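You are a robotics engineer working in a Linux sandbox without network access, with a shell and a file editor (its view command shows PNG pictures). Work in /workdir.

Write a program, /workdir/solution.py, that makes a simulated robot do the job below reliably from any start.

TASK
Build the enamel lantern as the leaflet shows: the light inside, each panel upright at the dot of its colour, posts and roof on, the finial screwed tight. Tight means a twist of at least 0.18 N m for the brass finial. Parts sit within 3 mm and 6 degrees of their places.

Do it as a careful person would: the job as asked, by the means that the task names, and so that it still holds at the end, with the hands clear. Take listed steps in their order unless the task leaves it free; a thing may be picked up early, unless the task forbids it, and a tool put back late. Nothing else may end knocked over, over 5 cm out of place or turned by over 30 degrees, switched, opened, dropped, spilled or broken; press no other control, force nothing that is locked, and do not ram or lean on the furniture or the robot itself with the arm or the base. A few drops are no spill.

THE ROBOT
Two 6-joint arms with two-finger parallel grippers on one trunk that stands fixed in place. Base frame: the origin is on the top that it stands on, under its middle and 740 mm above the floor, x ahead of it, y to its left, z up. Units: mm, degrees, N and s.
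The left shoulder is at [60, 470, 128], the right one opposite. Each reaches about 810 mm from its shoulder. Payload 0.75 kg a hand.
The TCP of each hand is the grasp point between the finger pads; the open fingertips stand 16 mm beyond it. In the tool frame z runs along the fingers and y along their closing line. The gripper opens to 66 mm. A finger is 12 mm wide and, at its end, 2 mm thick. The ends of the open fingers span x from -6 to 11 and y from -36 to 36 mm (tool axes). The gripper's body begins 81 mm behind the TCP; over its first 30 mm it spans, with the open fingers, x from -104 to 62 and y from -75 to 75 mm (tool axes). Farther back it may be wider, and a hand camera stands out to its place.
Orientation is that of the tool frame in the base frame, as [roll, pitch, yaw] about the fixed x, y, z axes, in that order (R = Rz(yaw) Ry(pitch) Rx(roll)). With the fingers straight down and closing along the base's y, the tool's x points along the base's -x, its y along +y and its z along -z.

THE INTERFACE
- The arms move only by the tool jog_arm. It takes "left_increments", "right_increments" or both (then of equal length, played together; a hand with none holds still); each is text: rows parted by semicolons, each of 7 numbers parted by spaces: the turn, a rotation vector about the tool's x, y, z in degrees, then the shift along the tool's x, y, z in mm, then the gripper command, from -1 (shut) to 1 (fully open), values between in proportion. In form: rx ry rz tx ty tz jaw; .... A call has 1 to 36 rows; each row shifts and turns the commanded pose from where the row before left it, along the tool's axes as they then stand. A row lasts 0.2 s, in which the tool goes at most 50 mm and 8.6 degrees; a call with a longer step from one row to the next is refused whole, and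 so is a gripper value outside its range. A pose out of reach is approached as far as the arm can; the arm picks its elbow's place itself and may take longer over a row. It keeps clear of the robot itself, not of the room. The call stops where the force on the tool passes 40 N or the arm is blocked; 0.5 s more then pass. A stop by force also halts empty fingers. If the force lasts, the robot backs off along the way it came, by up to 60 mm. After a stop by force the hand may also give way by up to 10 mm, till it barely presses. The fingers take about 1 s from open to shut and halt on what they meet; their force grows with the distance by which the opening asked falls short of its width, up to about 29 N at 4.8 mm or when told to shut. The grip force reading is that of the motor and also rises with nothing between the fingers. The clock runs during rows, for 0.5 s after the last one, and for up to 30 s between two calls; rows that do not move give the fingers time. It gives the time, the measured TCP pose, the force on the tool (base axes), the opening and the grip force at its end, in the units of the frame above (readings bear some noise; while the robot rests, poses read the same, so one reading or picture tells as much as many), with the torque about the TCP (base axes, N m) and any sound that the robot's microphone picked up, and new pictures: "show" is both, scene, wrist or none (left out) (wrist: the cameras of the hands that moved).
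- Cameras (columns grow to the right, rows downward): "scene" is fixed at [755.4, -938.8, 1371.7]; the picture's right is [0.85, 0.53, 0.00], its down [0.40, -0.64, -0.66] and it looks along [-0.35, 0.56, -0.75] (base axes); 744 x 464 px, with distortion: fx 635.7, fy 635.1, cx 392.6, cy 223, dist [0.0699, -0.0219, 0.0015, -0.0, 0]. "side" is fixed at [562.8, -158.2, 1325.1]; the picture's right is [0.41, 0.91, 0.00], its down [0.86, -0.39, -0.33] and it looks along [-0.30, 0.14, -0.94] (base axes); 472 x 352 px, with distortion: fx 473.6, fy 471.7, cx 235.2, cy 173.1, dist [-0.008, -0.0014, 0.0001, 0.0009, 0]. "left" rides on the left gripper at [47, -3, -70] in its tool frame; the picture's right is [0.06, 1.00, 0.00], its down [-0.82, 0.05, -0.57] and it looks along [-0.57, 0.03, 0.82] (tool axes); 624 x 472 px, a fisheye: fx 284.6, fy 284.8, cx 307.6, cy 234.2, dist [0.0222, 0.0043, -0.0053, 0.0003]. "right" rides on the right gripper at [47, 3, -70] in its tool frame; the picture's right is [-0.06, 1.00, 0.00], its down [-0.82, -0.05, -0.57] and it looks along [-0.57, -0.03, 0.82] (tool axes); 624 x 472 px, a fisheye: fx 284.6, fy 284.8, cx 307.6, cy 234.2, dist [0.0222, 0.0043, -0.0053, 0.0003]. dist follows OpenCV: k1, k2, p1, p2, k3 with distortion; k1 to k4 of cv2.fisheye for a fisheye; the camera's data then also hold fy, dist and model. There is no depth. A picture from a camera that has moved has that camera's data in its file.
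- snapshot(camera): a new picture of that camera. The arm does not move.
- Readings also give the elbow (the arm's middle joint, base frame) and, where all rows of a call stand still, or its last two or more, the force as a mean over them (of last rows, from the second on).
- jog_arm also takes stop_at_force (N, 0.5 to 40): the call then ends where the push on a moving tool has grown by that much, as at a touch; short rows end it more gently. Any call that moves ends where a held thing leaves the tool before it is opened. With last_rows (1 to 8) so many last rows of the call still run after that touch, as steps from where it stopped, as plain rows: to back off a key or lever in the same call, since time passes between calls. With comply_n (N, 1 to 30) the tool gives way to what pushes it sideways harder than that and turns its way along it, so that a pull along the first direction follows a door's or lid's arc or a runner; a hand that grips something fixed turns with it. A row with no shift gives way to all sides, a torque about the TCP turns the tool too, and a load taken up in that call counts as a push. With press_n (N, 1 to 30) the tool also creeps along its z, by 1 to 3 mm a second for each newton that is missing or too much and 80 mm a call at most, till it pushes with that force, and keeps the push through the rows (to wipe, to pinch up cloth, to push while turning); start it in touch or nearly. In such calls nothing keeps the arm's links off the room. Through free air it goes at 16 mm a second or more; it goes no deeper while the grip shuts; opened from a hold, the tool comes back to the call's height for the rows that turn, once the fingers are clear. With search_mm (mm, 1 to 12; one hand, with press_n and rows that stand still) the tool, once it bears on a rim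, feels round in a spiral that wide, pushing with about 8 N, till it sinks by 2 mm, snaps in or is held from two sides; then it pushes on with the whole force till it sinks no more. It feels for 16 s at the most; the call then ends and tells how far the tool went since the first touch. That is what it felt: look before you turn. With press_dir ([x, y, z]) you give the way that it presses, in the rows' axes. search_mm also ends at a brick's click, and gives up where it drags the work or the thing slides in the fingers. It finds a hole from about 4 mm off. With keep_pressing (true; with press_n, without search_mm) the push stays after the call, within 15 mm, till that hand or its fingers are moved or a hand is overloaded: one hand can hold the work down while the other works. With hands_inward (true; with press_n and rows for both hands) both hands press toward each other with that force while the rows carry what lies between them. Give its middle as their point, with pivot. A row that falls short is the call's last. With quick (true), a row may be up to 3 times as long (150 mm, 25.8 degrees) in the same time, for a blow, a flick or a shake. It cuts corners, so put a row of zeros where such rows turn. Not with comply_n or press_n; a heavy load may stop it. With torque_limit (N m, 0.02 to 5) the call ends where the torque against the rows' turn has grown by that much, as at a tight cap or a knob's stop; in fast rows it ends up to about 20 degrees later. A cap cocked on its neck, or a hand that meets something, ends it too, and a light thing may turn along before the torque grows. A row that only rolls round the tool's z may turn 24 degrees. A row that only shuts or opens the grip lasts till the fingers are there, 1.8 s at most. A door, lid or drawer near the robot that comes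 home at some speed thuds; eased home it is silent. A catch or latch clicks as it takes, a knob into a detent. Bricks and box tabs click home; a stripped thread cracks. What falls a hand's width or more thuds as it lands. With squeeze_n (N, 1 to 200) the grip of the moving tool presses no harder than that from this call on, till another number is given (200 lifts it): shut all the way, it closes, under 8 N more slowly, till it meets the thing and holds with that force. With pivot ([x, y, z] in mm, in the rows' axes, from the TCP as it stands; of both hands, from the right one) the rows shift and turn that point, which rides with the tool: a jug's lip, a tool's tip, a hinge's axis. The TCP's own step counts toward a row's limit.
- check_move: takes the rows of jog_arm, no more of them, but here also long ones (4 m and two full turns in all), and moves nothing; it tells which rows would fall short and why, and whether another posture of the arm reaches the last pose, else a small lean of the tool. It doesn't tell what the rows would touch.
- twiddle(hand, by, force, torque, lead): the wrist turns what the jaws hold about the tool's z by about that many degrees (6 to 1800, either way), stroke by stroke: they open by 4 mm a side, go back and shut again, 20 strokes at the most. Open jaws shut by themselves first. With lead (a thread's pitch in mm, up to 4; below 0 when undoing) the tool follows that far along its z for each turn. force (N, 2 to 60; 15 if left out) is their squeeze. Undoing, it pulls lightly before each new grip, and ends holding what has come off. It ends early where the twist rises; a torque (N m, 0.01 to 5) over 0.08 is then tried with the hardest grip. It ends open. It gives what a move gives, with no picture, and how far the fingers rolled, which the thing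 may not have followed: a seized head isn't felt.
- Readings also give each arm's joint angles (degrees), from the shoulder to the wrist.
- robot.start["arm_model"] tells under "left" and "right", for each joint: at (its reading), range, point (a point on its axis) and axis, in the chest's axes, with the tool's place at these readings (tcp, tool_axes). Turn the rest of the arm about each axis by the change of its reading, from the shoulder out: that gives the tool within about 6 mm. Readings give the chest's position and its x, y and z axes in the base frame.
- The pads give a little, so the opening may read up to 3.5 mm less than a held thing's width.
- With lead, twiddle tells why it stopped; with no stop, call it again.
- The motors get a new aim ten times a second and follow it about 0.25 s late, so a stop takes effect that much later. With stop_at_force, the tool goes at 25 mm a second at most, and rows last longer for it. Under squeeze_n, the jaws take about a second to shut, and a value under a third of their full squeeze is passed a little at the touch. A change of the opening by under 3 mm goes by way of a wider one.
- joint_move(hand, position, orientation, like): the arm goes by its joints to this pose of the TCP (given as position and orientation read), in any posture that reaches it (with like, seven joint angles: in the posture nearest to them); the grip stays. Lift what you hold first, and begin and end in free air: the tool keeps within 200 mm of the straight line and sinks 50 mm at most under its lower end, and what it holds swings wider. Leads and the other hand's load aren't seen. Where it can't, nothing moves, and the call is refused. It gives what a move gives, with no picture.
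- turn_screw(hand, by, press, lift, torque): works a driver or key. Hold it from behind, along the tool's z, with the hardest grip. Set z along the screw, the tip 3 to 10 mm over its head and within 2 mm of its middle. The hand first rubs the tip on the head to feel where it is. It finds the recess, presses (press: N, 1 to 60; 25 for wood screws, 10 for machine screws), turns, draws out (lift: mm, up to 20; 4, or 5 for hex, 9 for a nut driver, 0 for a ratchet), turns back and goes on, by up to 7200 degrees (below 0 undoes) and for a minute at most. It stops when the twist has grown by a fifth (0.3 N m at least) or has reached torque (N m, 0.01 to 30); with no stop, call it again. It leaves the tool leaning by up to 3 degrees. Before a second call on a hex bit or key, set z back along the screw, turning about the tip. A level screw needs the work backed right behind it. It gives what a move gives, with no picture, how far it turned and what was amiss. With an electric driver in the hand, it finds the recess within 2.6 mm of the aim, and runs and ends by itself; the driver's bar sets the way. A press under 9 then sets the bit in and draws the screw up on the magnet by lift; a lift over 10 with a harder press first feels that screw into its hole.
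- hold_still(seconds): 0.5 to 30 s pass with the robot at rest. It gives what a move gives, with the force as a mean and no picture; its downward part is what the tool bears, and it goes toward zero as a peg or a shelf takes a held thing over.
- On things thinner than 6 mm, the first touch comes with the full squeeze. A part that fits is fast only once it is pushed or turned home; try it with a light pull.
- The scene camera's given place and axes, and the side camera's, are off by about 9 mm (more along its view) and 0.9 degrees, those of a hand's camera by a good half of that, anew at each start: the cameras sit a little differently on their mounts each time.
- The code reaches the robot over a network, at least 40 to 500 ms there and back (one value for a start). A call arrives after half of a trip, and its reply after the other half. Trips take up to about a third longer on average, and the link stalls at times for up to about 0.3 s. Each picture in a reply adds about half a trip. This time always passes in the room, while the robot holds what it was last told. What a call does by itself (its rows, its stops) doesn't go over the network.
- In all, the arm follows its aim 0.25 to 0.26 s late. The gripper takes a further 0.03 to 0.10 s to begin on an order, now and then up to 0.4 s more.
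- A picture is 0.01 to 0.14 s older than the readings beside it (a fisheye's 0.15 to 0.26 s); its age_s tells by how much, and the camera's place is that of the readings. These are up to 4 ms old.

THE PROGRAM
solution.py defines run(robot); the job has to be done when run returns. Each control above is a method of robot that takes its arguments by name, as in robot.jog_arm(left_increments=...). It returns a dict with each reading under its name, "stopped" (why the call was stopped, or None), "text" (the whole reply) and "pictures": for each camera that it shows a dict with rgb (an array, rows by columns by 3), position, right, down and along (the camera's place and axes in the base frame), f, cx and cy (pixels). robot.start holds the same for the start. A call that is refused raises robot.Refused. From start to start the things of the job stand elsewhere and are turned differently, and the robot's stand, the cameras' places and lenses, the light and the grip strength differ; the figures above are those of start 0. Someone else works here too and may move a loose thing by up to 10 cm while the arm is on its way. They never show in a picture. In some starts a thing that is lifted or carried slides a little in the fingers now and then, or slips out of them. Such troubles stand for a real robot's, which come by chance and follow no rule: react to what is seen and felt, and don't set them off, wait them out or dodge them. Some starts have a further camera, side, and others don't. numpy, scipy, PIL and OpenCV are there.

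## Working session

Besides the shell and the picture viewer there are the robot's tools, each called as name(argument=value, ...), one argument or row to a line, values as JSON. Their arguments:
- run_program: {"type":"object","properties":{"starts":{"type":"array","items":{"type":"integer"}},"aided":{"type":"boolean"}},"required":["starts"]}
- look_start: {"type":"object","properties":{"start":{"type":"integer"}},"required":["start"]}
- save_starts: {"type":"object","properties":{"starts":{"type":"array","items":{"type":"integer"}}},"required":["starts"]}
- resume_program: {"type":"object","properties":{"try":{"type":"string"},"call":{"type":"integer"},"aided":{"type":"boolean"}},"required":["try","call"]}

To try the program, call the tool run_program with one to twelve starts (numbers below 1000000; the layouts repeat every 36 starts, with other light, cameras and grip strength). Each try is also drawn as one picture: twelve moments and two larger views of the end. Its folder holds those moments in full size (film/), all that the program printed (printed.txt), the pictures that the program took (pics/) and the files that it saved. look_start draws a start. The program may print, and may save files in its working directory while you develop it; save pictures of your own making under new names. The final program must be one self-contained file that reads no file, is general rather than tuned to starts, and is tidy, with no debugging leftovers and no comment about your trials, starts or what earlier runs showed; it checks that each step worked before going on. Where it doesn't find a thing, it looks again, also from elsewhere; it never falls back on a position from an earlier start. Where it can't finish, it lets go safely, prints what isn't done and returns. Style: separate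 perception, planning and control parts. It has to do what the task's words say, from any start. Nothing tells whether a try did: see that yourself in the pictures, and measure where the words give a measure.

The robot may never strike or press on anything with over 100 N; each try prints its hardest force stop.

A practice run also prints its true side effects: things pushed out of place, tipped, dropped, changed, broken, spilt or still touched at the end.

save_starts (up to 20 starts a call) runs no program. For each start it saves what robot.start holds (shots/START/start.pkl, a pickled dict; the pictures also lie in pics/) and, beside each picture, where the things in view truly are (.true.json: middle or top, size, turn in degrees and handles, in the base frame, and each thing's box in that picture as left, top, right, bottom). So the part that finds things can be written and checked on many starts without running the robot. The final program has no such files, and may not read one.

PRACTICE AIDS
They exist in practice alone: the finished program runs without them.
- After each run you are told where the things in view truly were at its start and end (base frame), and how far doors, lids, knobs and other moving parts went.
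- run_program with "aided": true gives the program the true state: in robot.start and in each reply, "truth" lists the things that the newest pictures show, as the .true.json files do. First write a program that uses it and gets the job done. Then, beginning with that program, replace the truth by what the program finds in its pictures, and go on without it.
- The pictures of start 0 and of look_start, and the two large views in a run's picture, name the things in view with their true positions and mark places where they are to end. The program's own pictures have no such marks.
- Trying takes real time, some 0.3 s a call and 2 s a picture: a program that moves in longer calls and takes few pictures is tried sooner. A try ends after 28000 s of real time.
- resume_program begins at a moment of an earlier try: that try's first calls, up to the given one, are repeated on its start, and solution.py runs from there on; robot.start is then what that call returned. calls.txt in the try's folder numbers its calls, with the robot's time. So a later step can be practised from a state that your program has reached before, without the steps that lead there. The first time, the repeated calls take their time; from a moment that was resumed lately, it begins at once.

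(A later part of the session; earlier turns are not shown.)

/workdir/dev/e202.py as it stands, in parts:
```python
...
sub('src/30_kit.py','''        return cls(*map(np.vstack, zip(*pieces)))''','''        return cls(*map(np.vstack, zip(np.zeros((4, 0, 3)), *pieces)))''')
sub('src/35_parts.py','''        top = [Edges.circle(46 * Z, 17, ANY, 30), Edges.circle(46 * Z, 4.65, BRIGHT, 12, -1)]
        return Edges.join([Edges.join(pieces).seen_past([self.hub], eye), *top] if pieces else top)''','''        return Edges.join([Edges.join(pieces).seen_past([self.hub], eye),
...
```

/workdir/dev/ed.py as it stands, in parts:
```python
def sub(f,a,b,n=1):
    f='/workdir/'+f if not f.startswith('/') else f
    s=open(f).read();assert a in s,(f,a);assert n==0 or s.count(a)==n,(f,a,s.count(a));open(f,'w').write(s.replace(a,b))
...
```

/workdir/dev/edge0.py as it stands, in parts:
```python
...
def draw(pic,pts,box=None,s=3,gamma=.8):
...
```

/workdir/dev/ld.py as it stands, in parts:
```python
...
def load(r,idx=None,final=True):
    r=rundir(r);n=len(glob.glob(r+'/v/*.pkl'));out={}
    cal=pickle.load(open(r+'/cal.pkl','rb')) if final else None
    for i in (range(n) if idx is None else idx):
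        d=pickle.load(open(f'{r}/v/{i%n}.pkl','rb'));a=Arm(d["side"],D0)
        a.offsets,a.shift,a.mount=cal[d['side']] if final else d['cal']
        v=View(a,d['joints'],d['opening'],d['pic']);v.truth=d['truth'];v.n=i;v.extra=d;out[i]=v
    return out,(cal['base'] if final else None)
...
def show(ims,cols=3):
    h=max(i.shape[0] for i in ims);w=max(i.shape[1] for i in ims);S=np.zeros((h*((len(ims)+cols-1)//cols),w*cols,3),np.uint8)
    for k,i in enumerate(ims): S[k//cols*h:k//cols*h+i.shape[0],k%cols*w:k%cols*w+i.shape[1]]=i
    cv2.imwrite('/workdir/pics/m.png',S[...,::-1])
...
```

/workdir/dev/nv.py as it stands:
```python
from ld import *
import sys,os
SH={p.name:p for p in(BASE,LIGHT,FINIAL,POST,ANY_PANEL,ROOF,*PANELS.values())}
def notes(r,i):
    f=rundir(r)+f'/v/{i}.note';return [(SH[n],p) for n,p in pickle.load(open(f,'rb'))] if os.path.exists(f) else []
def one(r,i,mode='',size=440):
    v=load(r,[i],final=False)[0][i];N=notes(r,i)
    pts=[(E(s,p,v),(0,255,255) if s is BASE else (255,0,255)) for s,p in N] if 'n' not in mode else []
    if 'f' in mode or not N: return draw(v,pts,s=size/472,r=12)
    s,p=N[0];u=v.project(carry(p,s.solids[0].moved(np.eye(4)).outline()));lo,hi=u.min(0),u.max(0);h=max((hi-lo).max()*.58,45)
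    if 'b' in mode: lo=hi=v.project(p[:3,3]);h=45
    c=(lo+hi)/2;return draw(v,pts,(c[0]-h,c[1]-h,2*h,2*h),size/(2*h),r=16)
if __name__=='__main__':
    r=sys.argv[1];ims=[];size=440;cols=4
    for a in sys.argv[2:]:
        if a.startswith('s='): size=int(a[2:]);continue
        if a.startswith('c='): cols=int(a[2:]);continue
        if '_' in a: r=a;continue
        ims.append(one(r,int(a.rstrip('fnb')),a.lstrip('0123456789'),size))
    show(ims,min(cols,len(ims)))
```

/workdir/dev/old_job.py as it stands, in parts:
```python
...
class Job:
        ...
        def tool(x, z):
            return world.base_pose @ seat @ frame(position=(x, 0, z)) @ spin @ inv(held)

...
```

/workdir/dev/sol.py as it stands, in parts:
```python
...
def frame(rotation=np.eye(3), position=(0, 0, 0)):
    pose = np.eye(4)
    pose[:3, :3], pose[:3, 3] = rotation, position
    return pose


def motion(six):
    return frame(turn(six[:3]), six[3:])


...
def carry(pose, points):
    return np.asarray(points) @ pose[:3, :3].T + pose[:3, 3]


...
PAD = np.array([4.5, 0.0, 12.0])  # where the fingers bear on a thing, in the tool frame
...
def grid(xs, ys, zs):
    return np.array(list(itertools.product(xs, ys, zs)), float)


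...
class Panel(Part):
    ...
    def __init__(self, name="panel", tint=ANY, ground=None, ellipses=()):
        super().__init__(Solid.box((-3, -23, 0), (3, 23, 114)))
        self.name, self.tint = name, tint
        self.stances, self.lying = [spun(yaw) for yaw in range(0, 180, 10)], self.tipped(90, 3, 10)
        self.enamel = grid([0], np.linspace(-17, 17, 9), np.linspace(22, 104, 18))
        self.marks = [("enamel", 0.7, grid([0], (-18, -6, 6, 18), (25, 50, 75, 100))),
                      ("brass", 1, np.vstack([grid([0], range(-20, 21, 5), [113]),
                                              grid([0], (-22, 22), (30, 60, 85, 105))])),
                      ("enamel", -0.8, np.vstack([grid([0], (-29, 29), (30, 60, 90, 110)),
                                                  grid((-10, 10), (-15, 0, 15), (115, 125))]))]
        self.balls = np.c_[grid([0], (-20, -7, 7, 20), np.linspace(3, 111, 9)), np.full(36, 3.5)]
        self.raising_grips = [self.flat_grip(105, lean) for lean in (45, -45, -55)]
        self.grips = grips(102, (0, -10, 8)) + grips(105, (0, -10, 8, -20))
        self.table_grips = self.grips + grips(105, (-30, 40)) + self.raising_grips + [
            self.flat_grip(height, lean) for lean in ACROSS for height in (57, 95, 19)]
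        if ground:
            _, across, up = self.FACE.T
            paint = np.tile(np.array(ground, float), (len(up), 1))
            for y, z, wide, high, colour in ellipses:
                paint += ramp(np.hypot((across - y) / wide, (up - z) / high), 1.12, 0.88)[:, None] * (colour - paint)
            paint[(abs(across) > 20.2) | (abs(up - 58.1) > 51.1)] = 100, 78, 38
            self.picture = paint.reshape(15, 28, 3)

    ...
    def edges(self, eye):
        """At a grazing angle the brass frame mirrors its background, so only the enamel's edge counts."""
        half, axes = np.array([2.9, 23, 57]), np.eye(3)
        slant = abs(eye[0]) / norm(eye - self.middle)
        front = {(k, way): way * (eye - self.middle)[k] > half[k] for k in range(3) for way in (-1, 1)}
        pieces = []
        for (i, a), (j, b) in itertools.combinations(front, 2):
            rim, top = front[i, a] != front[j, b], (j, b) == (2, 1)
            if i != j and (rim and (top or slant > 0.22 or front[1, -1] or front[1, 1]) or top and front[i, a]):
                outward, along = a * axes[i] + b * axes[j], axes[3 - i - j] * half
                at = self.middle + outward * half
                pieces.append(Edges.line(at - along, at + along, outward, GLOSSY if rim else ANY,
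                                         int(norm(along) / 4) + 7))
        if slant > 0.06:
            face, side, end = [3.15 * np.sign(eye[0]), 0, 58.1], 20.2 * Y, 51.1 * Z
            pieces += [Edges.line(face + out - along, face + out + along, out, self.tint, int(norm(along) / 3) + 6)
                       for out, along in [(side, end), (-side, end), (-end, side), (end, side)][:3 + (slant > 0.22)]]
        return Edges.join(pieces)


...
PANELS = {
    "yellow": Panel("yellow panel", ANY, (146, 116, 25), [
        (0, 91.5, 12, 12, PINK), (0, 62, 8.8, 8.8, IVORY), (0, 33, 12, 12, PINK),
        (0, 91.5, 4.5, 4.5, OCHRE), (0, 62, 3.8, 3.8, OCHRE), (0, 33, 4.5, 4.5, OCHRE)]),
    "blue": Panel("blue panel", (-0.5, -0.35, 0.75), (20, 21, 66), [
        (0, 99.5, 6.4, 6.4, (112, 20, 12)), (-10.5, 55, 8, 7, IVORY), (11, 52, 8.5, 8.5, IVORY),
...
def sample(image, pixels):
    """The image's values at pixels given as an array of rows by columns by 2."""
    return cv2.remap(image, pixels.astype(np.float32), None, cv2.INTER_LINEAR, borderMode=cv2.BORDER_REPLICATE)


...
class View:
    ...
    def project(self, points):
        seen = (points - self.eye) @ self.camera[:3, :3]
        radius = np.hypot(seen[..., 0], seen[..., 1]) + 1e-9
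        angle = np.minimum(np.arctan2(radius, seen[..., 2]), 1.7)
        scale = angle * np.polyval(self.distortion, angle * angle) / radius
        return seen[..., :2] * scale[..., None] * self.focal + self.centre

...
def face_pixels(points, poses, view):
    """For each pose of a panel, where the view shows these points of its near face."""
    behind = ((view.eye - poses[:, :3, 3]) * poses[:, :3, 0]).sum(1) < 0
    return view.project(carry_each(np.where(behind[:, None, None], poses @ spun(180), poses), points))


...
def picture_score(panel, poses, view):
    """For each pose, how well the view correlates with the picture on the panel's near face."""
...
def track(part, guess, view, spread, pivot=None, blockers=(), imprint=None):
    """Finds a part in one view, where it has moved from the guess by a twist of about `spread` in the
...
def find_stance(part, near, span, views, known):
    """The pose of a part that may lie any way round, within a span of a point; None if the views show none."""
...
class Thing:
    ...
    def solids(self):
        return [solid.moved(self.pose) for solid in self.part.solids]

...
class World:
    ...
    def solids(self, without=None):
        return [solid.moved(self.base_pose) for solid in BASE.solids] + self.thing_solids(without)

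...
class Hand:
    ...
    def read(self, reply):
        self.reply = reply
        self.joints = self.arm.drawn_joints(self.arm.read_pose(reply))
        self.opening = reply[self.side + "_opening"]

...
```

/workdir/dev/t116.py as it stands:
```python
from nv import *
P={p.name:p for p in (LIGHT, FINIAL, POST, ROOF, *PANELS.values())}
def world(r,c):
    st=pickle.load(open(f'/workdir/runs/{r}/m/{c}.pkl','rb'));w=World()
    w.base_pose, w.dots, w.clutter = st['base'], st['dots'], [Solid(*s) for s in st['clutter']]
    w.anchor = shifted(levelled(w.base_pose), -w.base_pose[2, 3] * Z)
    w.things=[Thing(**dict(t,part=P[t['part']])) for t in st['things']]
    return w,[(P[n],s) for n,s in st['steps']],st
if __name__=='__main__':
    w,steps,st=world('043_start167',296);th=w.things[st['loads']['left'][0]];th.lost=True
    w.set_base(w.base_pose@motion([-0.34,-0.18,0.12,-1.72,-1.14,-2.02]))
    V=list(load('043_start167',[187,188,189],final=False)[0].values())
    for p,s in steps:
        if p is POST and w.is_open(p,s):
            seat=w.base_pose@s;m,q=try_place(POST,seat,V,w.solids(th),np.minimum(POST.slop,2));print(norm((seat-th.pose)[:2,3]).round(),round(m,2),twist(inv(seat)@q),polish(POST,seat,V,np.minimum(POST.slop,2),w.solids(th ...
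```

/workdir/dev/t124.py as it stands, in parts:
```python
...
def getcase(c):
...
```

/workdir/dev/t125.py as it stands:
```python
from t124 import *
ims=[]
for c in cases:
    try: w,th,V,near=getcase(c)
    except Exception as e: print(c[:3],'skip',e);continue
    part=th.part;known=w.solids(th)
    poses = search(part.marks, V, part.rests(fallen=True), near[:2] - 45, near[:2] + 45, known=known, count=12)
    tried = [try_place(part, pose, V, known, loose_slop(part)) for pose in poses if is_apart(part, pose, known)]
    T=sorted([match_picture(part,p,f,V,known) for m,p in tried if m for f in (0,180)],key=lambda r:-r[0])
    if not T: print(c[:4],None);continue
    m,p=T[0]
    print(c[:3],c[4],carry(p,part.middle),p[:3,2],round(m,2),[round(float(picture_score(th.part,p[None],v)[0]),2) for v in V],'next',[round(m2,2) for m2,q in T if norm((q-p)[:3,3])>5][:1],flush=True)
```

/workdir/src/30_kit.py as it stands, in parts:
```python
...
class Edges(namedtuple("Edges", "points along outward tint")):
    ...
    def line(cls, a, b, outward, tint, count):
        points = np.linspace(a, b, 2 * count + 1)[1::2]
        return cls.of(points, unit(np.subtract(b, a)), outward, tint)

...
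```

```bash
cd /workdir/dev && cat > t126.py <<'EOF'
from t124 import *
ims=[]
for key in [('042_start145',58),('038_start149',87),('042_start145',146),('042_start145',166),('042_start145',192),('048_start149',78),('031_start73',68)]:
    c=[c for c in cases if c[:2]==key][0]
    w,th,V,near=getcase(c);p=find_stance(th.part,near,45,V,w.solids(th))
    v=max(V,key=lambda v:picture_score(th.part,p[None],v)[0])
    ys,zs=np.arange(-28,28,.2),np.arange(120,-6,-.2)
    P=np.stack(np.meshgrid([3.15],ys,zs,indexing='ij'),-1)[0].transpose(1,0,2)
    im=sample(v.rgb,face_pixels(P.reshape(-1,3),p[None],v)[0].reshape(len(zs),len(ys),2)).astype(np.uint8)
    for z in (0,7,12,109.2,114): cv2.line(im,(0,int((120-z)*5)),(30,int((120-z)*5)),(255,0,255),1)
    ims.append(im[:,20:-20].copy() if 0 else im)
show(ims,7)
EOF
python3 t126.py
```

```text
(no output)
```

View /workdir/pics/m.png

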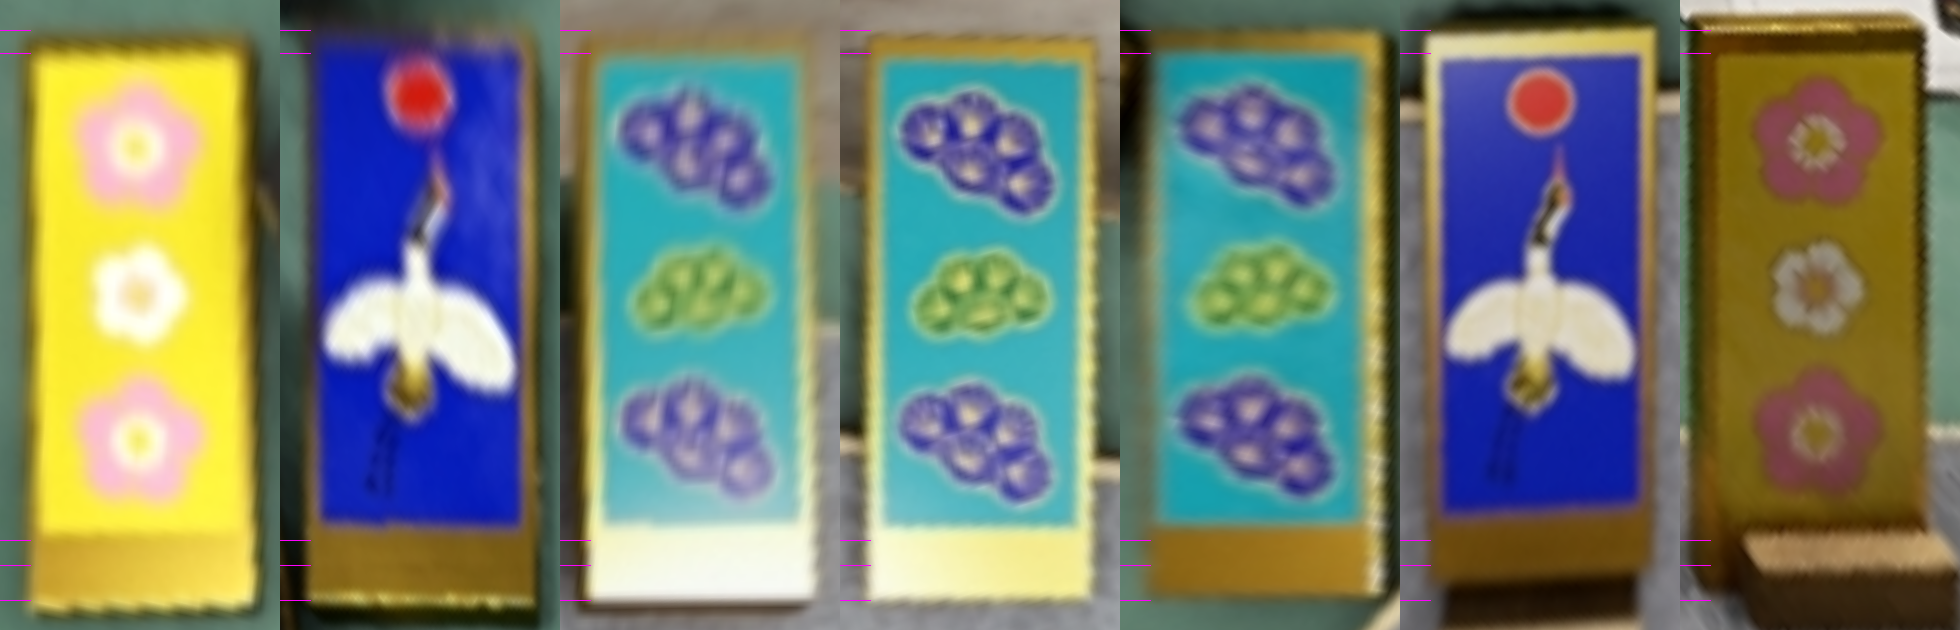

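```bash
cd /workdir/dev && grep -n "held\|pick\|insert" ../runs/047_start170/log.txt | sed -n 8,40p | cut -c1-150
```

```text
38:[42 t199 v36]   held 37.2 0.64 0.96 [-16.95   0.22  30.3 ] [ 0.12  0.01 -0.02]
42:[45 t212 v37]   held 37.2 0.88 0.97 [-16.77   0.23  31.9 ] [ 0.4   1.49 -0.89]
49:[49 t229 v39] pick yellow panel 0.69 0.79 [-0.06 -0.15  0.73  0.95  0.4  -0.09]
51:[52 t240 v40]   held 44.9 0.8 0.81 [ 25.56  -2.04 111.19] [-1.19  0.59 -0.02]
52:[52 t240 v40]  insert yellow panel right [73.59 31.12 63.42  0.56 77.3  16.97] 10.9
53:[53 t248 v41]   held 44.9 0.84 0.93 [ 25.75  -1.96 111.29] [ 0.07  0.03 -0.13]
56:[54 t254 v42]   held 44.9 0.85 0.99 [ 25.84  -1.98 111.32] [-0.01  0.05 -0.04]
59:[55 t262 v43]   held 44.9 0.85 0.93 [ 25.78  -2.05 111.32] [-0.04 -0.03  0.01]
62:[56 t269 v44]   held 44.9 0.84 1.01 [ 25.66  -2.07 111.38] [-0.02 -0.06 -0.03]
65:[57 t276 v45]   held 44.9 0.84 0.95 [ 25.71  -2.1  111.34] [-0.01  0.01  0.02]
69:[59 t281 v46]   held 44.9 0.55 0.93 [ 25.54  -2.06 111.33] [ 0.01 -0.11  0.04]
76:[63 t295 v48] pick blue panel 0.75 0.81 [-0.17 -0.3   0.87  1.89  0.41 -0.5 ]
78:[66 t305 v49]   held 44.9 0.81 0.76 [  5.98   0.85 114.31] [ 0.43  0.55 -0.3 ]
79:[66 t305 v49]  insert blue panel right [ 79.42  35.93  54.46   2.21  91.42 -37.9 ] 0.88
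80:[67 t314 v50]   held 44.9 0.68 0.75 [  5.99   0.92 114.29] [ 0.06 -0.05  0.02]
83:[68 t320 v51]   held 44.9 0.69 0.74 [  6.03   0.92 114.22] [-0.02  0.01  0.07]
86:[69 t328 v52]   held 44.9 0.69 0.75 [  6.1    0.89 114.15] [-0.02  0.02  0.07]
90:[71 t333 v53]   held 44.9 0.67 0.74 [  5.7    0.99 114.11] [ 0.06 -0.27  0.04]
97:[75 t348 v55] pick teal panel 0.75 0.77 [ 0.09 -0.28 -0.52  1.18  0.53 -0.58]
99:[78 t358 v56]   held 44.9 0.78 0.77 [  3.84   0.04 112.85] [-0.01  0.73 -0.32]
100:[78 t358 v56]  insert teal panel right [68.4  30.2  64.65  1.38 87.67 70.67] 0.64
101:[79 t364 v57]   held 44.9 0.51 0.67 [  3.65   0.14 112.89] [ 0.09 -0.09 -0.04]
104:[80 t371 v58]   held 44.9 0.46 0.63 [  3.43   0.18 112.97] [ 0.03 -0.14 -0.08]
107:[81 t378 v59]   held 44.9 0.48 0.65 [  3.67   0.28 112.99] [ 0.08  0.18 -0.02]
110:[82 t386 v60]   held 44.9 0.48 0.58 [  3.47   0.23 112.93] [-0.04 -0.18  0.06]
113:[83 t393 v61]   held 44.9 0.48 0.67 [  3.64   0.21 112.9 ] [-0.02  0.11  0.03]
117:[85 t398 v62]   held 44.9 0.52 0.67 [  3.25   0.17 112.86] [-0.02 -0.25  0.05]
124:[89 t412 v64] pick teal panel 0.79 0.76 [ 0.03  1.01  0.01 -1.21  0.2  -0.53]
126:[92 t422 v65]   held 45.2 0.78 0.81 [ 23.57  -0.12 112.1 ] [-0.09  0.56 -0.31]
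127:[92 t422 v65]  insert teal panel right [85.65 22.83 77.04 -8.93 82.17 90.5 ] 10.75
128:[93 t428 v66]   held 45.2 0.72 0.7 [ 23.53  -0.06 112.25] [ 0.04 -0.02 -0.13]
131:[94 t434 v67]   held 45.2 0.7 0.66 [ 23.57  -0.04 112.15] [0.03 0.03 0.08]
134:[95 t442 v68]   held 45.2 0.7 0.61 [ 23.5   -0.04 112.05] [-0.01 -0.09  0.11]
```

```bash
cd /workdir/dev && cat > t127.py <<'EOF'
from nv import *
ims=[]
for i in (40,49,52,56,65,68):
    r='047_start170';v=load(r,[i],final=False)[0][i];s,p=notes(r,i)[0]
    side=np.sign(carry(inv(p),v.eye)[0])
    pts=[(carry(p,grid([3.15*side],(-26,-25,-24,24,25,26),[z])),col) for z,col in ((0,(255,255,255)),(7,(255,0,255)),(15,(0,255,255)))]
    u=v.project(carry(p,[0,0,20.]));h=60
    ims.append(draw(v,pts,(u[0]-h,u[1]-h*.6,2*h,1.2*h),5,r=20))
show(ims,3)
EOF
python3 t127.py
```

```text
(no output)
```

View /workdir/pics/m.png

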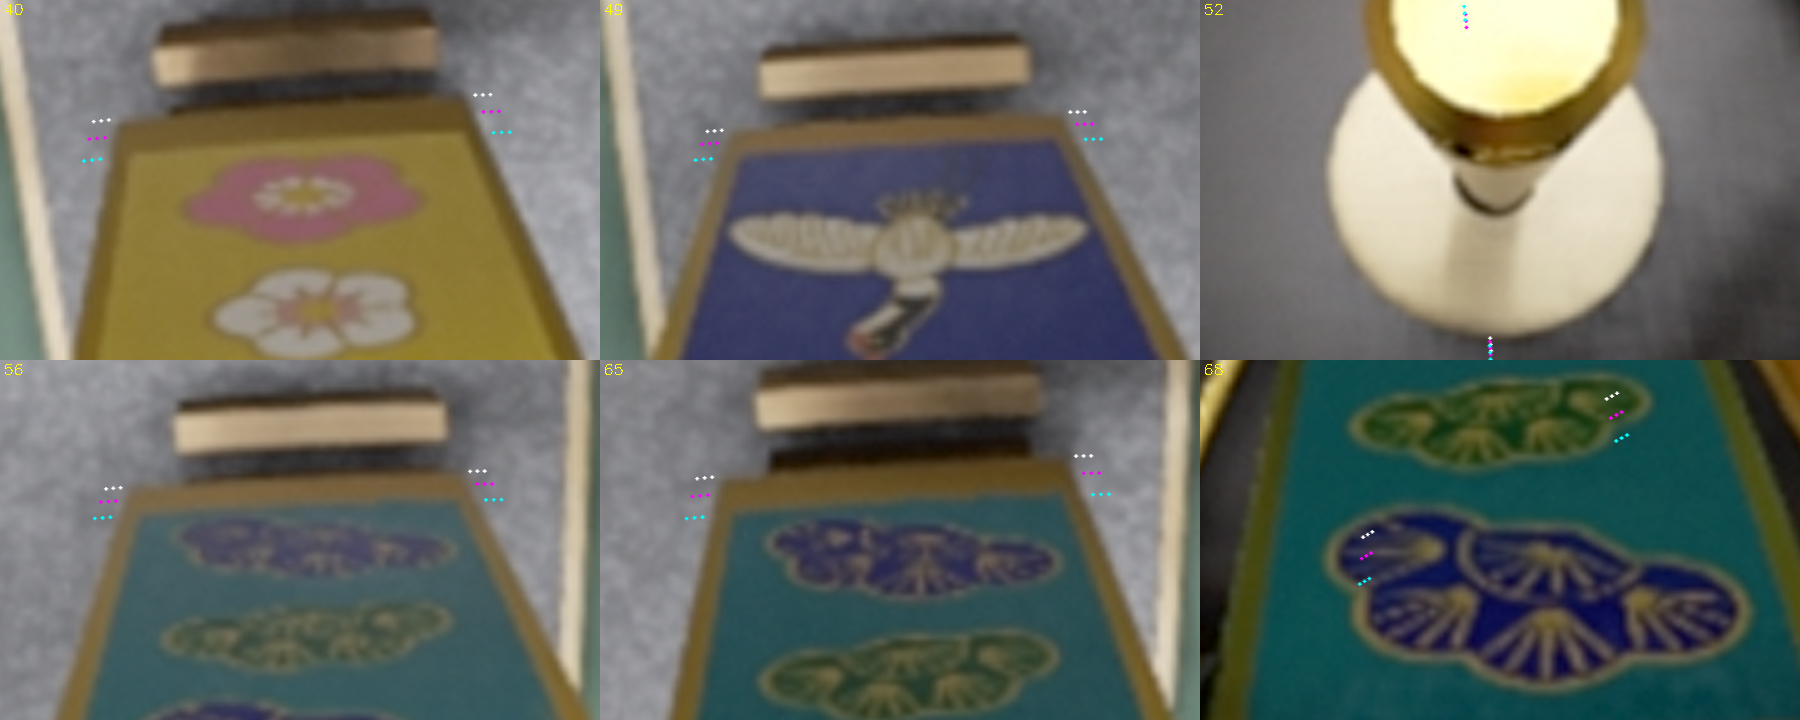

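```bash
cd /workdir/dev && cp sol.py sol_old.py && cat > e203.py <<'EOF'
from ed import *
sub('src/35_parts.py','''(abs(up - 58.1) > 51.1)]''','''(abs(up - 62) > 47.2)]''')
sub('src/35_parts.py','''[3.15 * np.sign(eye[0]), 0, 58.1], 20.2 * Y, 51.1 * Z''','''[3.15 * np.sign(eye[0]), 0, 62], 20.2 * Y, 47.2 * Z''')
EOF
python3 e203.py && cd .. && python3 build.py && cd dev && cat hooks.py | head -70
```

```text
2629 lines
# ---------------- development hooks
import pickle as _pk, time as _tm, traceback as _tb, sys as _sys, os as _os
cv2.setNumThreads(1)
np.set_printoptions(precision=2, suppress=True, linewidth=220)
_S = dict(n=0, calls=0, t=0, truth=None, t0=_tm.time(), job=None)
def log(*a):
    with open('log.txt', 'a') as f: print(f"[{_S['calls']} t{_S['t']:.0f} v{_S['n']-1}]", *[round(float(x),2) if isinstance(x,(float,np.floating)) else x for x in a], file=f)
def note(kind, view, *sp):
    _pk.dump([(s.name, p) for s, p in zip(sp[::2], sp[1::2])], open(f'v/{view.n}.note', 'wb'))
def _leans(T):
    T = T['things'] if isinstance(T, dict) else T
    b = [t for t in T if 'base' in t['name']]
    if b: _S['b'] = np.array(b[0]['centre'])
    if 'b' not in _S: return
    L = _S.setdefault('L', {}); ch = False
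    for t in T:
        d = np.array(t['centre']) - _S['b']
        if 'panel' in t['name'] and norm(d[:2]) < 70 and t['centre'][2] < 76.5:
            k = int(bearing(d) % 360 // 10 * 10); k = min(list(L) + [k], key=lambda j: abs(wrapped(j - k)) - 25 * (j in L)); x = round(norm(d[:2]) - 57.15)
            if abs(L.get(k, 99) - x) > 1: L[k] = x; ch = True
    if ch: log('LEANS', L)
_play = Hand.play
def _p(self, path, heed=1.0, **k):
    a, sl = self.aim, self.slack
    r = _play(self, path, heed, **k)
    with open('moves.txt', 'a') as f: print(_S['calls'], self.arm.sign, heed, len(path), self.opening, *np.r_[a, path[-1], self.joints, sl, self.slack].round(3), file=f)
    return r
Hand.play = _p
class _Spy:
    def __init__(s, r): s._r = r; s.start = r.start; s.Refused = r.Refused
    def __getstate__(s): return {}
    def __getattr__(s, k):
        if k.startswith('_'): raise AttributeError(k)
        f = getattr(s._r, k)
        def g(**kw):
            t0 = _tm.time(); r = f(**kw); _S['calls'] += 1; _S['t'] = r.get('t', _S['t'])
            if r.get('truth'): _S['truth'] = r['truth']; _leans(r['truth'])
            with open('replies.txt', 'a') as o: print(_S['calls'], k, round(_tm.time() - t0, 1), {a: b for a, b in kw.items() if 'incr' not in a}, r['text'].replace('\n', ' | '), file=o)
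            if r.get('stopped'): log('STOPPED', r['stopped'])
            return r
        return g
_view = Hand.view
def _v(self):
    v = _view(self); v.n = _S['n']; _S['n'] += 1
    _os.makedirs('v', exist_ok=True)
    a = self.arm
    _pk.dump(dict(side=self.side, joints=self.joints, opening=self.opening, pic=self.reply['pictures'][self.side], truth=self.reply.get('truth'),
                  cal=(a.offsets, a.shift, a.mount), t=_S['t']), open(f'v/{v.n}.pkl', 'wb'))
    return v
Hand.view = _v
_cal = Surveyor.calibrate
def _c(s):
    _cal(s)
    _pk.dump({k: (h.arm.offsets, h.arm.shift, h.arm.mount) for k, h in s.hands.items()} | {'base': s.world.base_pose}, open('cal.pkl', 'wb'))
Surveyor.calibrate = _c
_PARTS = {p.name: p for p in (LIGHT, FINIAL, POST, ROOF, *PANELS.values())}
def mark(job):
    w = job.world
    st = dict(hands={k: (h.arm.offsets, h.arm.shift, h.arm.mount, h.aim, h.slack, h.asked_opening) for k, h in job.hands.items()},
              base=w.base_pose, dots=w.dots, clutter=[tuple(s) for s in w.clutter],
              things=[dict(vars(t), part=t.part.name) for t in w.things], calls=_S['calls'],
              busy=job.surveyor.hand.side, spots=w.spots, loads={k: (w.things.index(f.thing), f.held) for k, f in job.hands.items() if f.thing},
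              job=(job.twist, job.checked, job.mishaps, job.fitter.spin), steps=[(p.name, s) for p, s in job.steps])
    _os.makedirs('m', exist_ok=True); _pk.dump(st, open(f"m/{_S['calls']}.pkl", 'wb')); log('MARK')
def restore(job, st):
    w = job.world
    for k, h in job.hands.items(): h.arm.offsets, h.arm.shift, h.arm.mount, h.aim, h.slack, h.asked_opening = st['hands'][k]
    w.base_pose, w.dots, w.clutter = st['base'], st['dots'], [Solid(*s) for s in st['clutter']]
    w.anchor = shifted(levelled(w.base_pose), -w.base_pose[2, 3] * Z)
    w.things = [Thing(**{k: v for k, v in dict(t, part=_PARTS[(t.get('colour', '') + ' ' + t['part']).strip()]).items() if k != 'colour'}) for t in st['things']]
```

```bash
cd /workdir/dev && cat > t128.py <<'EOF'
from nv import *
import sol_old as O,re
rng=np.random.default_rng(int(sys.argv[2]))
rows=[]
for f in sorted(glob.glob(f'/workdir/runs/{sys.argv[1]}/log.txt')):
    r=f.split('/')[-2];L=open(f).read().splitlines();cur=None
    for k,l in enumerate(L):
        m=re.match(r'\[(\d+) t\d+ v(\d+)\] +(\w+) ?(.*)',l)
        if not m: continue
        if m[3]=='pick': cur=m[4].split()[0] if 'panel' in m[4] else None;n=0
        if cur and m[3]=='held':
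            i=int(m[2]);n+=1
            kind='first' if n==1 else 'home' if any(' home ' in x for x in L[k+1:k+5]) and not any(' held ' in x for x in L[k+1:k+3]) else 'hover'
            if kind=='hover' and n!=4: continue
            v=load(r,[i],final=False)[0][i];N=[(s,p) for s,p in notes(r,i) if s.name.endswith('panel')]
            if not N: continue
            s,p=N[0];pads=v.tool@frame(position=PAD);g=pads@motion(rng.normal(0,1,6)*[.2,2,.2,1,.1,1.5])@inv(pads)@p
            a=O.track(O.PANELS[cur],g,v,s.give,pads);b=track(s,g,v,s.give,pads)
            side=np.sign(carry(inv(p),v.eye)[0])
            rows.append((kind,cur,a.colours,a.outline,b.colours,b.outline,*((inv(p)@a.pose)[:3,3]*[side,1,1]),*((inv(p)@b.pose)[:3,3]*[side,1,1]),abs(carry(inv(p),v.eye)[0]),r,i))
pickle.dump(rows,open(f'/tmp/r{sys.argv[2]}.pkl','wb'))
EOF
(python3 t128.py '047_start1[67][02468]' 0 & python3 t128.py '047_start1[67][13579]' 1; wait); cat > t129.py <<'EOF'
import pickle,numpy as np
np.set_printoptions(precision=2,suppress=True,linewidth=200)
R=pickle.load(open('/tmp/r0.pkl','rb'))+pickle.load(open('/tmp/r1.pkl','rb'))
for kind in ('first','hover','home'):
  for c in ('yellow','blue','teal'):
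    A=np.array([r[2:13] for r in R if r[0]==kind and r[1]==c],float)
    if len(A): print(kind,c,len(A),'scores old/new',A[:,:4].mean(0),'min',A[:,:4].min(0),'old d',A[:,4:7].mean(0),A[:,4:7].std(0),'new d',A[:,7:10].mean(0),A[:,7:10].std(0))
for r in R:
    if max(abs(np.array(r[6:12])))>1.2: print(r[0],r[1],np.array(r[2:13]),r[13:])
EOF
python3 t129.py
```

```text
first yellow 24 scores old/new [0.79 0.8  0.82 0.87] min [0.77 0.68 0.79 0.75] old d [ 0.01  0.   -0.03] [0.05 0.02 0.06] new d [ 0.07  0.   -0.05] [0.03 0.02 0.05]
first blue 24 scores old/new [0.8  0.79 0.86 0.89] min [0.76 0.7  0.81 0.79] old d [-0.05  0.    0.01] [0.25 0.02 0.12] new d [ 0.04  0.   -0.04] [0.04 0.02 0.05]
first teal 25 scores old/new [0.77 0.79 0.85 0.87] min [0.7  0.73 0.67 0.8 ] old d [ 0.   -0.   -0.01] [0.01 0.01 0.04] new d [ 0.06 -0.   -0.05] [0.03 0.01 0.05]
first blue [ 0.8   0.73  0.88  0.8  -1.24  0.07  0.54  0.16 -0.01 -0.1  66.01] ('047_start170', 72)
```

```bash
cd /workdir/dev && python3 t125.py; grep -h "leans" ../runs/047_start17[0-2]/log.txt | cut -c1-250
```

```text
('031_start73', 57, 43) [ 120.77 -278.2    63.03] [ 121.27 -277.97   66.7 ] [-0.09  0.    1.  ] 1.77 [0.81, 0.64, 0.75] next [np.float64(1.66)]
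('031_start73', 68, 49) [  51.45 -283.11   66.78] [  51.09 -283.22   66.88] [ 0.02 -0.    1.  ] 1.67 [0.73, 0.7, 0.6] next [np.float64(1.52)]
('031_start88', 83, 59) [ 204.36 -269.49   66.44] [ 201.26 -269.47   66.08] [-0.1 -0.   1. ] 1.76 [0.84, 0.1, 0.84] next [np.float64(1.26)]
('036_start115', 217, 148) [292.71 117.28  65.07] [272.35 112.1   69.66] [ 0.05 -0.03 -1.  ] 0.65 [0.12, -0.15, -0.01] next [np.float64(0.6)]
('036_start115', 337, 222, 'teal panel') None
('036_start115', 345, 228, 'teal panel') None
('036_start117', 85, 62) [ 199.58 -190.73   66.21] [ 199.7  -190.73   66.2 ] [-0.  0.  1.] 1.76 [0.82, 0.44, 0.36] next [np.float64(1.53)]
('036_start117', 93, 68) [ 199.95 -190.74   66.08] [ 200.03 -190.75   66.09] [-0.  0.  1.] 1.76 [0.82, 0.48, 0.39] next [np.float64(1.52)]
('036_start117', 101, 74) [ 199.79 -190.36   66.26] [ 199.87 -190.34   66.25] [-0. -0.  1.] 1.76 [0.82, 0.45, 0.37] next [np.float64(1.53)]
('036_start117', 109, 80) [ 199.64 -190.6    66.18] [ 199.79 -190.63   66.13] [-0. -0.  1.] 1.78 [0.83, 0.47, 0.37] next [np.float64(1.55)]
('036_start120', 53, 42) [ 210.01 -180.92   66.21] [ 207.55 -179.52   66.36] [-0. -0.  1.] 1.66 [0.82, 0.08, 0.31] next [np.float64(1.54)]
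('036_start120', 61, 48) [ 209.99 -180.69   66.03] [ 207.6  -179.43   66.19] [-0. -0.  1.] 1.65 [0.81, 0.09, 0.32] next [np.float64(1.46)]
('036_start120', 69, 54) [ 204.98 -178.26   66.38] [ 206.76 -179.19   66.37] [ 0.02 -0.    1.  ] 1.7 [0.84, -0.02, 0.31] next [np.float64(1.51)]
('036_start120', 77, 60) [ 206.35 -178.91   66.3 ] [ 207.55 -179.46   66.27] [-0. -0.  1.] 1.67 [0.82, 0.05, 0.33] next [np.float64(1.6)]
('037_start133', 275, 170) [118.22  61.07  74.97] [118.58  61.3   74.94] [ 0.13 -0.15  0.98] 0.97 [0.12, 0.35, -0.07] next [np.float64(0.89)]
('038_start144', 138, 96) [144.69 -56.3   12.48] [144.35 -56.54  12.35] [0.81 0.57 0.17] 1.78 [0.83, 0.79, 0.7] next [np.float64(1.6)]
('038_start144', 184, 123) [301.05  52.66  53.23] [287.09  91.23  42.73] [-0.   -0.05  1.  ] 0.78 [0.42, 0.0, 0.09] next [np.float64(0.72)]
('038_start149', 87, 67) [88.32 77.83  2.42] [88.47 77.87  2.43] [-0.95 -0.31 -0.01] 1.77 [0.61, 0.73, 0.8] next [np.float64(1.21)]
('038_start155', 103, 69) [  48.81 -191.93   66.25] [  47.44 -192.12   66.25] [0. 0. 1.] 1.79 [0.85, 0.08, 0.81] next [np.float64(1.28)]
('042_start145', 58, 8) [126.6  -39.92   3.41] [126.72 -40.01   3.29] [-0.5   0.87 -0.01] 1.8 [0.84, 0.72, 0.82] next [np.float64(1.55)]
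('042_start145', 84, 22) [ -0.28 -81.18  31.56] [ -0.38 -82.63  30.55] [0.04 0.87 0.5 ] 1.78 [0.84, 0.58, 0.84] next [np.float64(1.23)]
('042_start145', 111, 37) [ 183.68 -150.6    20.19] [ 183.65 -150.58   20.21] [-0.08 -0.98  0.21] 1.68 [0.64, 0.69, 0.75] next [np.float64(1.45)]
('042_start145', 146, 54) [ 294.97 -206.55   22.66] [ 293.74 -206.69   22.57] [0.98 0.05 0.18] 1.79 [0.77, 0.85, 0.82] next [np.float64(1.56)]
('042_start145', 166, 63) [ 340.16 -252.19    7.35] [ 339.42 -252.27    7.18] [ 0.97  0.1  -0.2 ] 1.85 [0.87, 0.69, 0.71] next [np.float64(1.62)]
('042_start145', 192, 73) [278.54 -82.76   2.74] [278.25 -83.02   2.73] [ 0.73  0.69 -0.  ] 1.79 [0.82, 0.68, 0.62] next [np.float64(1.5)]
('043_start158', 57, 43) [ 199.93 -193.94   65.58] [ 199.15 -193.46   65.74] [-0.   -0.01  1.  ] 1.64 [0.8, 0.28, -0.07] next [np.float64(1.59)]
('043_start163', 229, 115) [ 132.35 -262.08   66.65] [ 131.43 -262.06   66.77] [-0.02 -0.    1.  ] 1.58 [0.71, 0.6, 0.72] next [np.float64(1.47)]
('047_start177', 94, 65) [ 184.26 -195.72   26.76] [ 183.95 -195.74   26.77] [1.   0.   0.01] 1.68 [0.78, 0.71, 0.51] next [np.float64(1.45)]
('048_start149', 78, 11) [ 250.79 -275.17   16.95] [ 270.66 -274.42   13.86] [1.   0.01 0.01] 1.58 [0.84, 0.66, 0.45] next [np.float64(1.16)]
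[126 t564 v87] leans [(61, 0.0, 3.2), (241, 0.25, 2.6), (121, 0.25, 2.6), (181, 7.0, 1.4), (301, 0.0, 2.7), (1, 0.0, 2.5)] reds []
[137 t598 v91] leans [(61, 0.0, 3.2), (241, 0.25, 2.7), (121, 0.25, 2.4), (181, 7.0, 1.7), (301, 0.0, 3.1), (1, 0.25, 2.4)] reds []
[148 t631 v95] leans [(61, 0.0, 3.3), (241, 0.25, 2.6), (121, 0.0, 2.4), (181, -0.25, 2.0), (301, 0.0, 3.1), (1, 0.25, 2.4)] reds []
[232 t997 v147] leans [(61, -0.5, 4.6), (241, 7.0, 4.3), (121, 0.0, 3.7), (181, -0.25, 3.5), (301, 0.0, 4.2), (1, 0.25, 3.8)] reds [[2.87 2.51 2.49 2.97 2.93 2.54]
[247 t1047 v154] leans [(61, -0.75, 4.2), (241, -0.25, 3.7), (121, 0.25, 3.4), (181, -0.25, 3.3), (301, 0.25, 4.0), (1, 0.25, 4.1)] reds [[3.31 2.85 2.46 2.96 2.89 2.37]
[124 t518 v85] leans [(240, 0.25, 2.6), (60, 6.75, 2.8), (120, 0.0, 2.5), (0, 7.0, 2.7), (300, 4.0, 2.4), (180, -0.0, 1.7)] reds []
[151 t595 v91] leans [(240, 0.25, 2.9), (60, -5.0, 2.3), (120, -0.75, 1.9), (0, -0.5, 1.8), (300, 0.0, 2.5), (180, 0.5, 2.1)] reds []
[162 t629 v95] leans [(240, 0.25, 2.5), (60, 0.25, 3.0), (120, 0.0, 2.2), (0, -0.25, 2.4), (300, -0.25, 2.7), (180, -0.25, 1.8)] reds []
[251 t1022 v152] leans [(240, -0.25, 3.8), (60, 0.25, 4.8), (120, -0.5, 3.5), (0, -0.25, 3.2), (300, 0.25, 3.4), (180, -0.0, 3.0)] reds [[2.79 2.86 3.09 3.29 2.88 2.55]
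[117 t445 v78] leans [(55, -0.0, 3.1), (235, 0.25, 2.7), (295, -0.0, 2.9), (115, -0.25, 2.1), (175, -0.25, 1.2), (355, 7.25, 2.0)] reds []
[128 t480 v82] leans [(55, -0.0, 2.7), (235, 0.25, 2.5), (295, -0.0, 3.1), (115, -1.5, 1.7), (175, -0.0, 1.8), (355, -0.25, 2.7)] reds []
[139 t512 v86] leans [(55, -1.0, 2.4), (235, -0.0, 2.7), (295, 0.5, 2.7), (115, 4.75, 2.3), (175, -0.5, 1.5), (355, 0.0, 2.6)] reds []
[150 t545 v90] leans [(55, -0.5, 2.5), (235, -0.0, 2.7), (295, 0.25, 2.7), (115, 0.0, 2.4), (175, -0.25, 1.5), (355, 0.0, 2.7)] reds []
[233 t876 v141] leans [(55, -0.5, 3.7), (235, 0.5, 3.8), (295, 0.5, 2.3), (115, 0.0, 3.8), (175, -0.0, 4.0), (355, -0.25, 4.1)] reds [[3.62 3.24 2.57 2.4  3.3  3.57]
```

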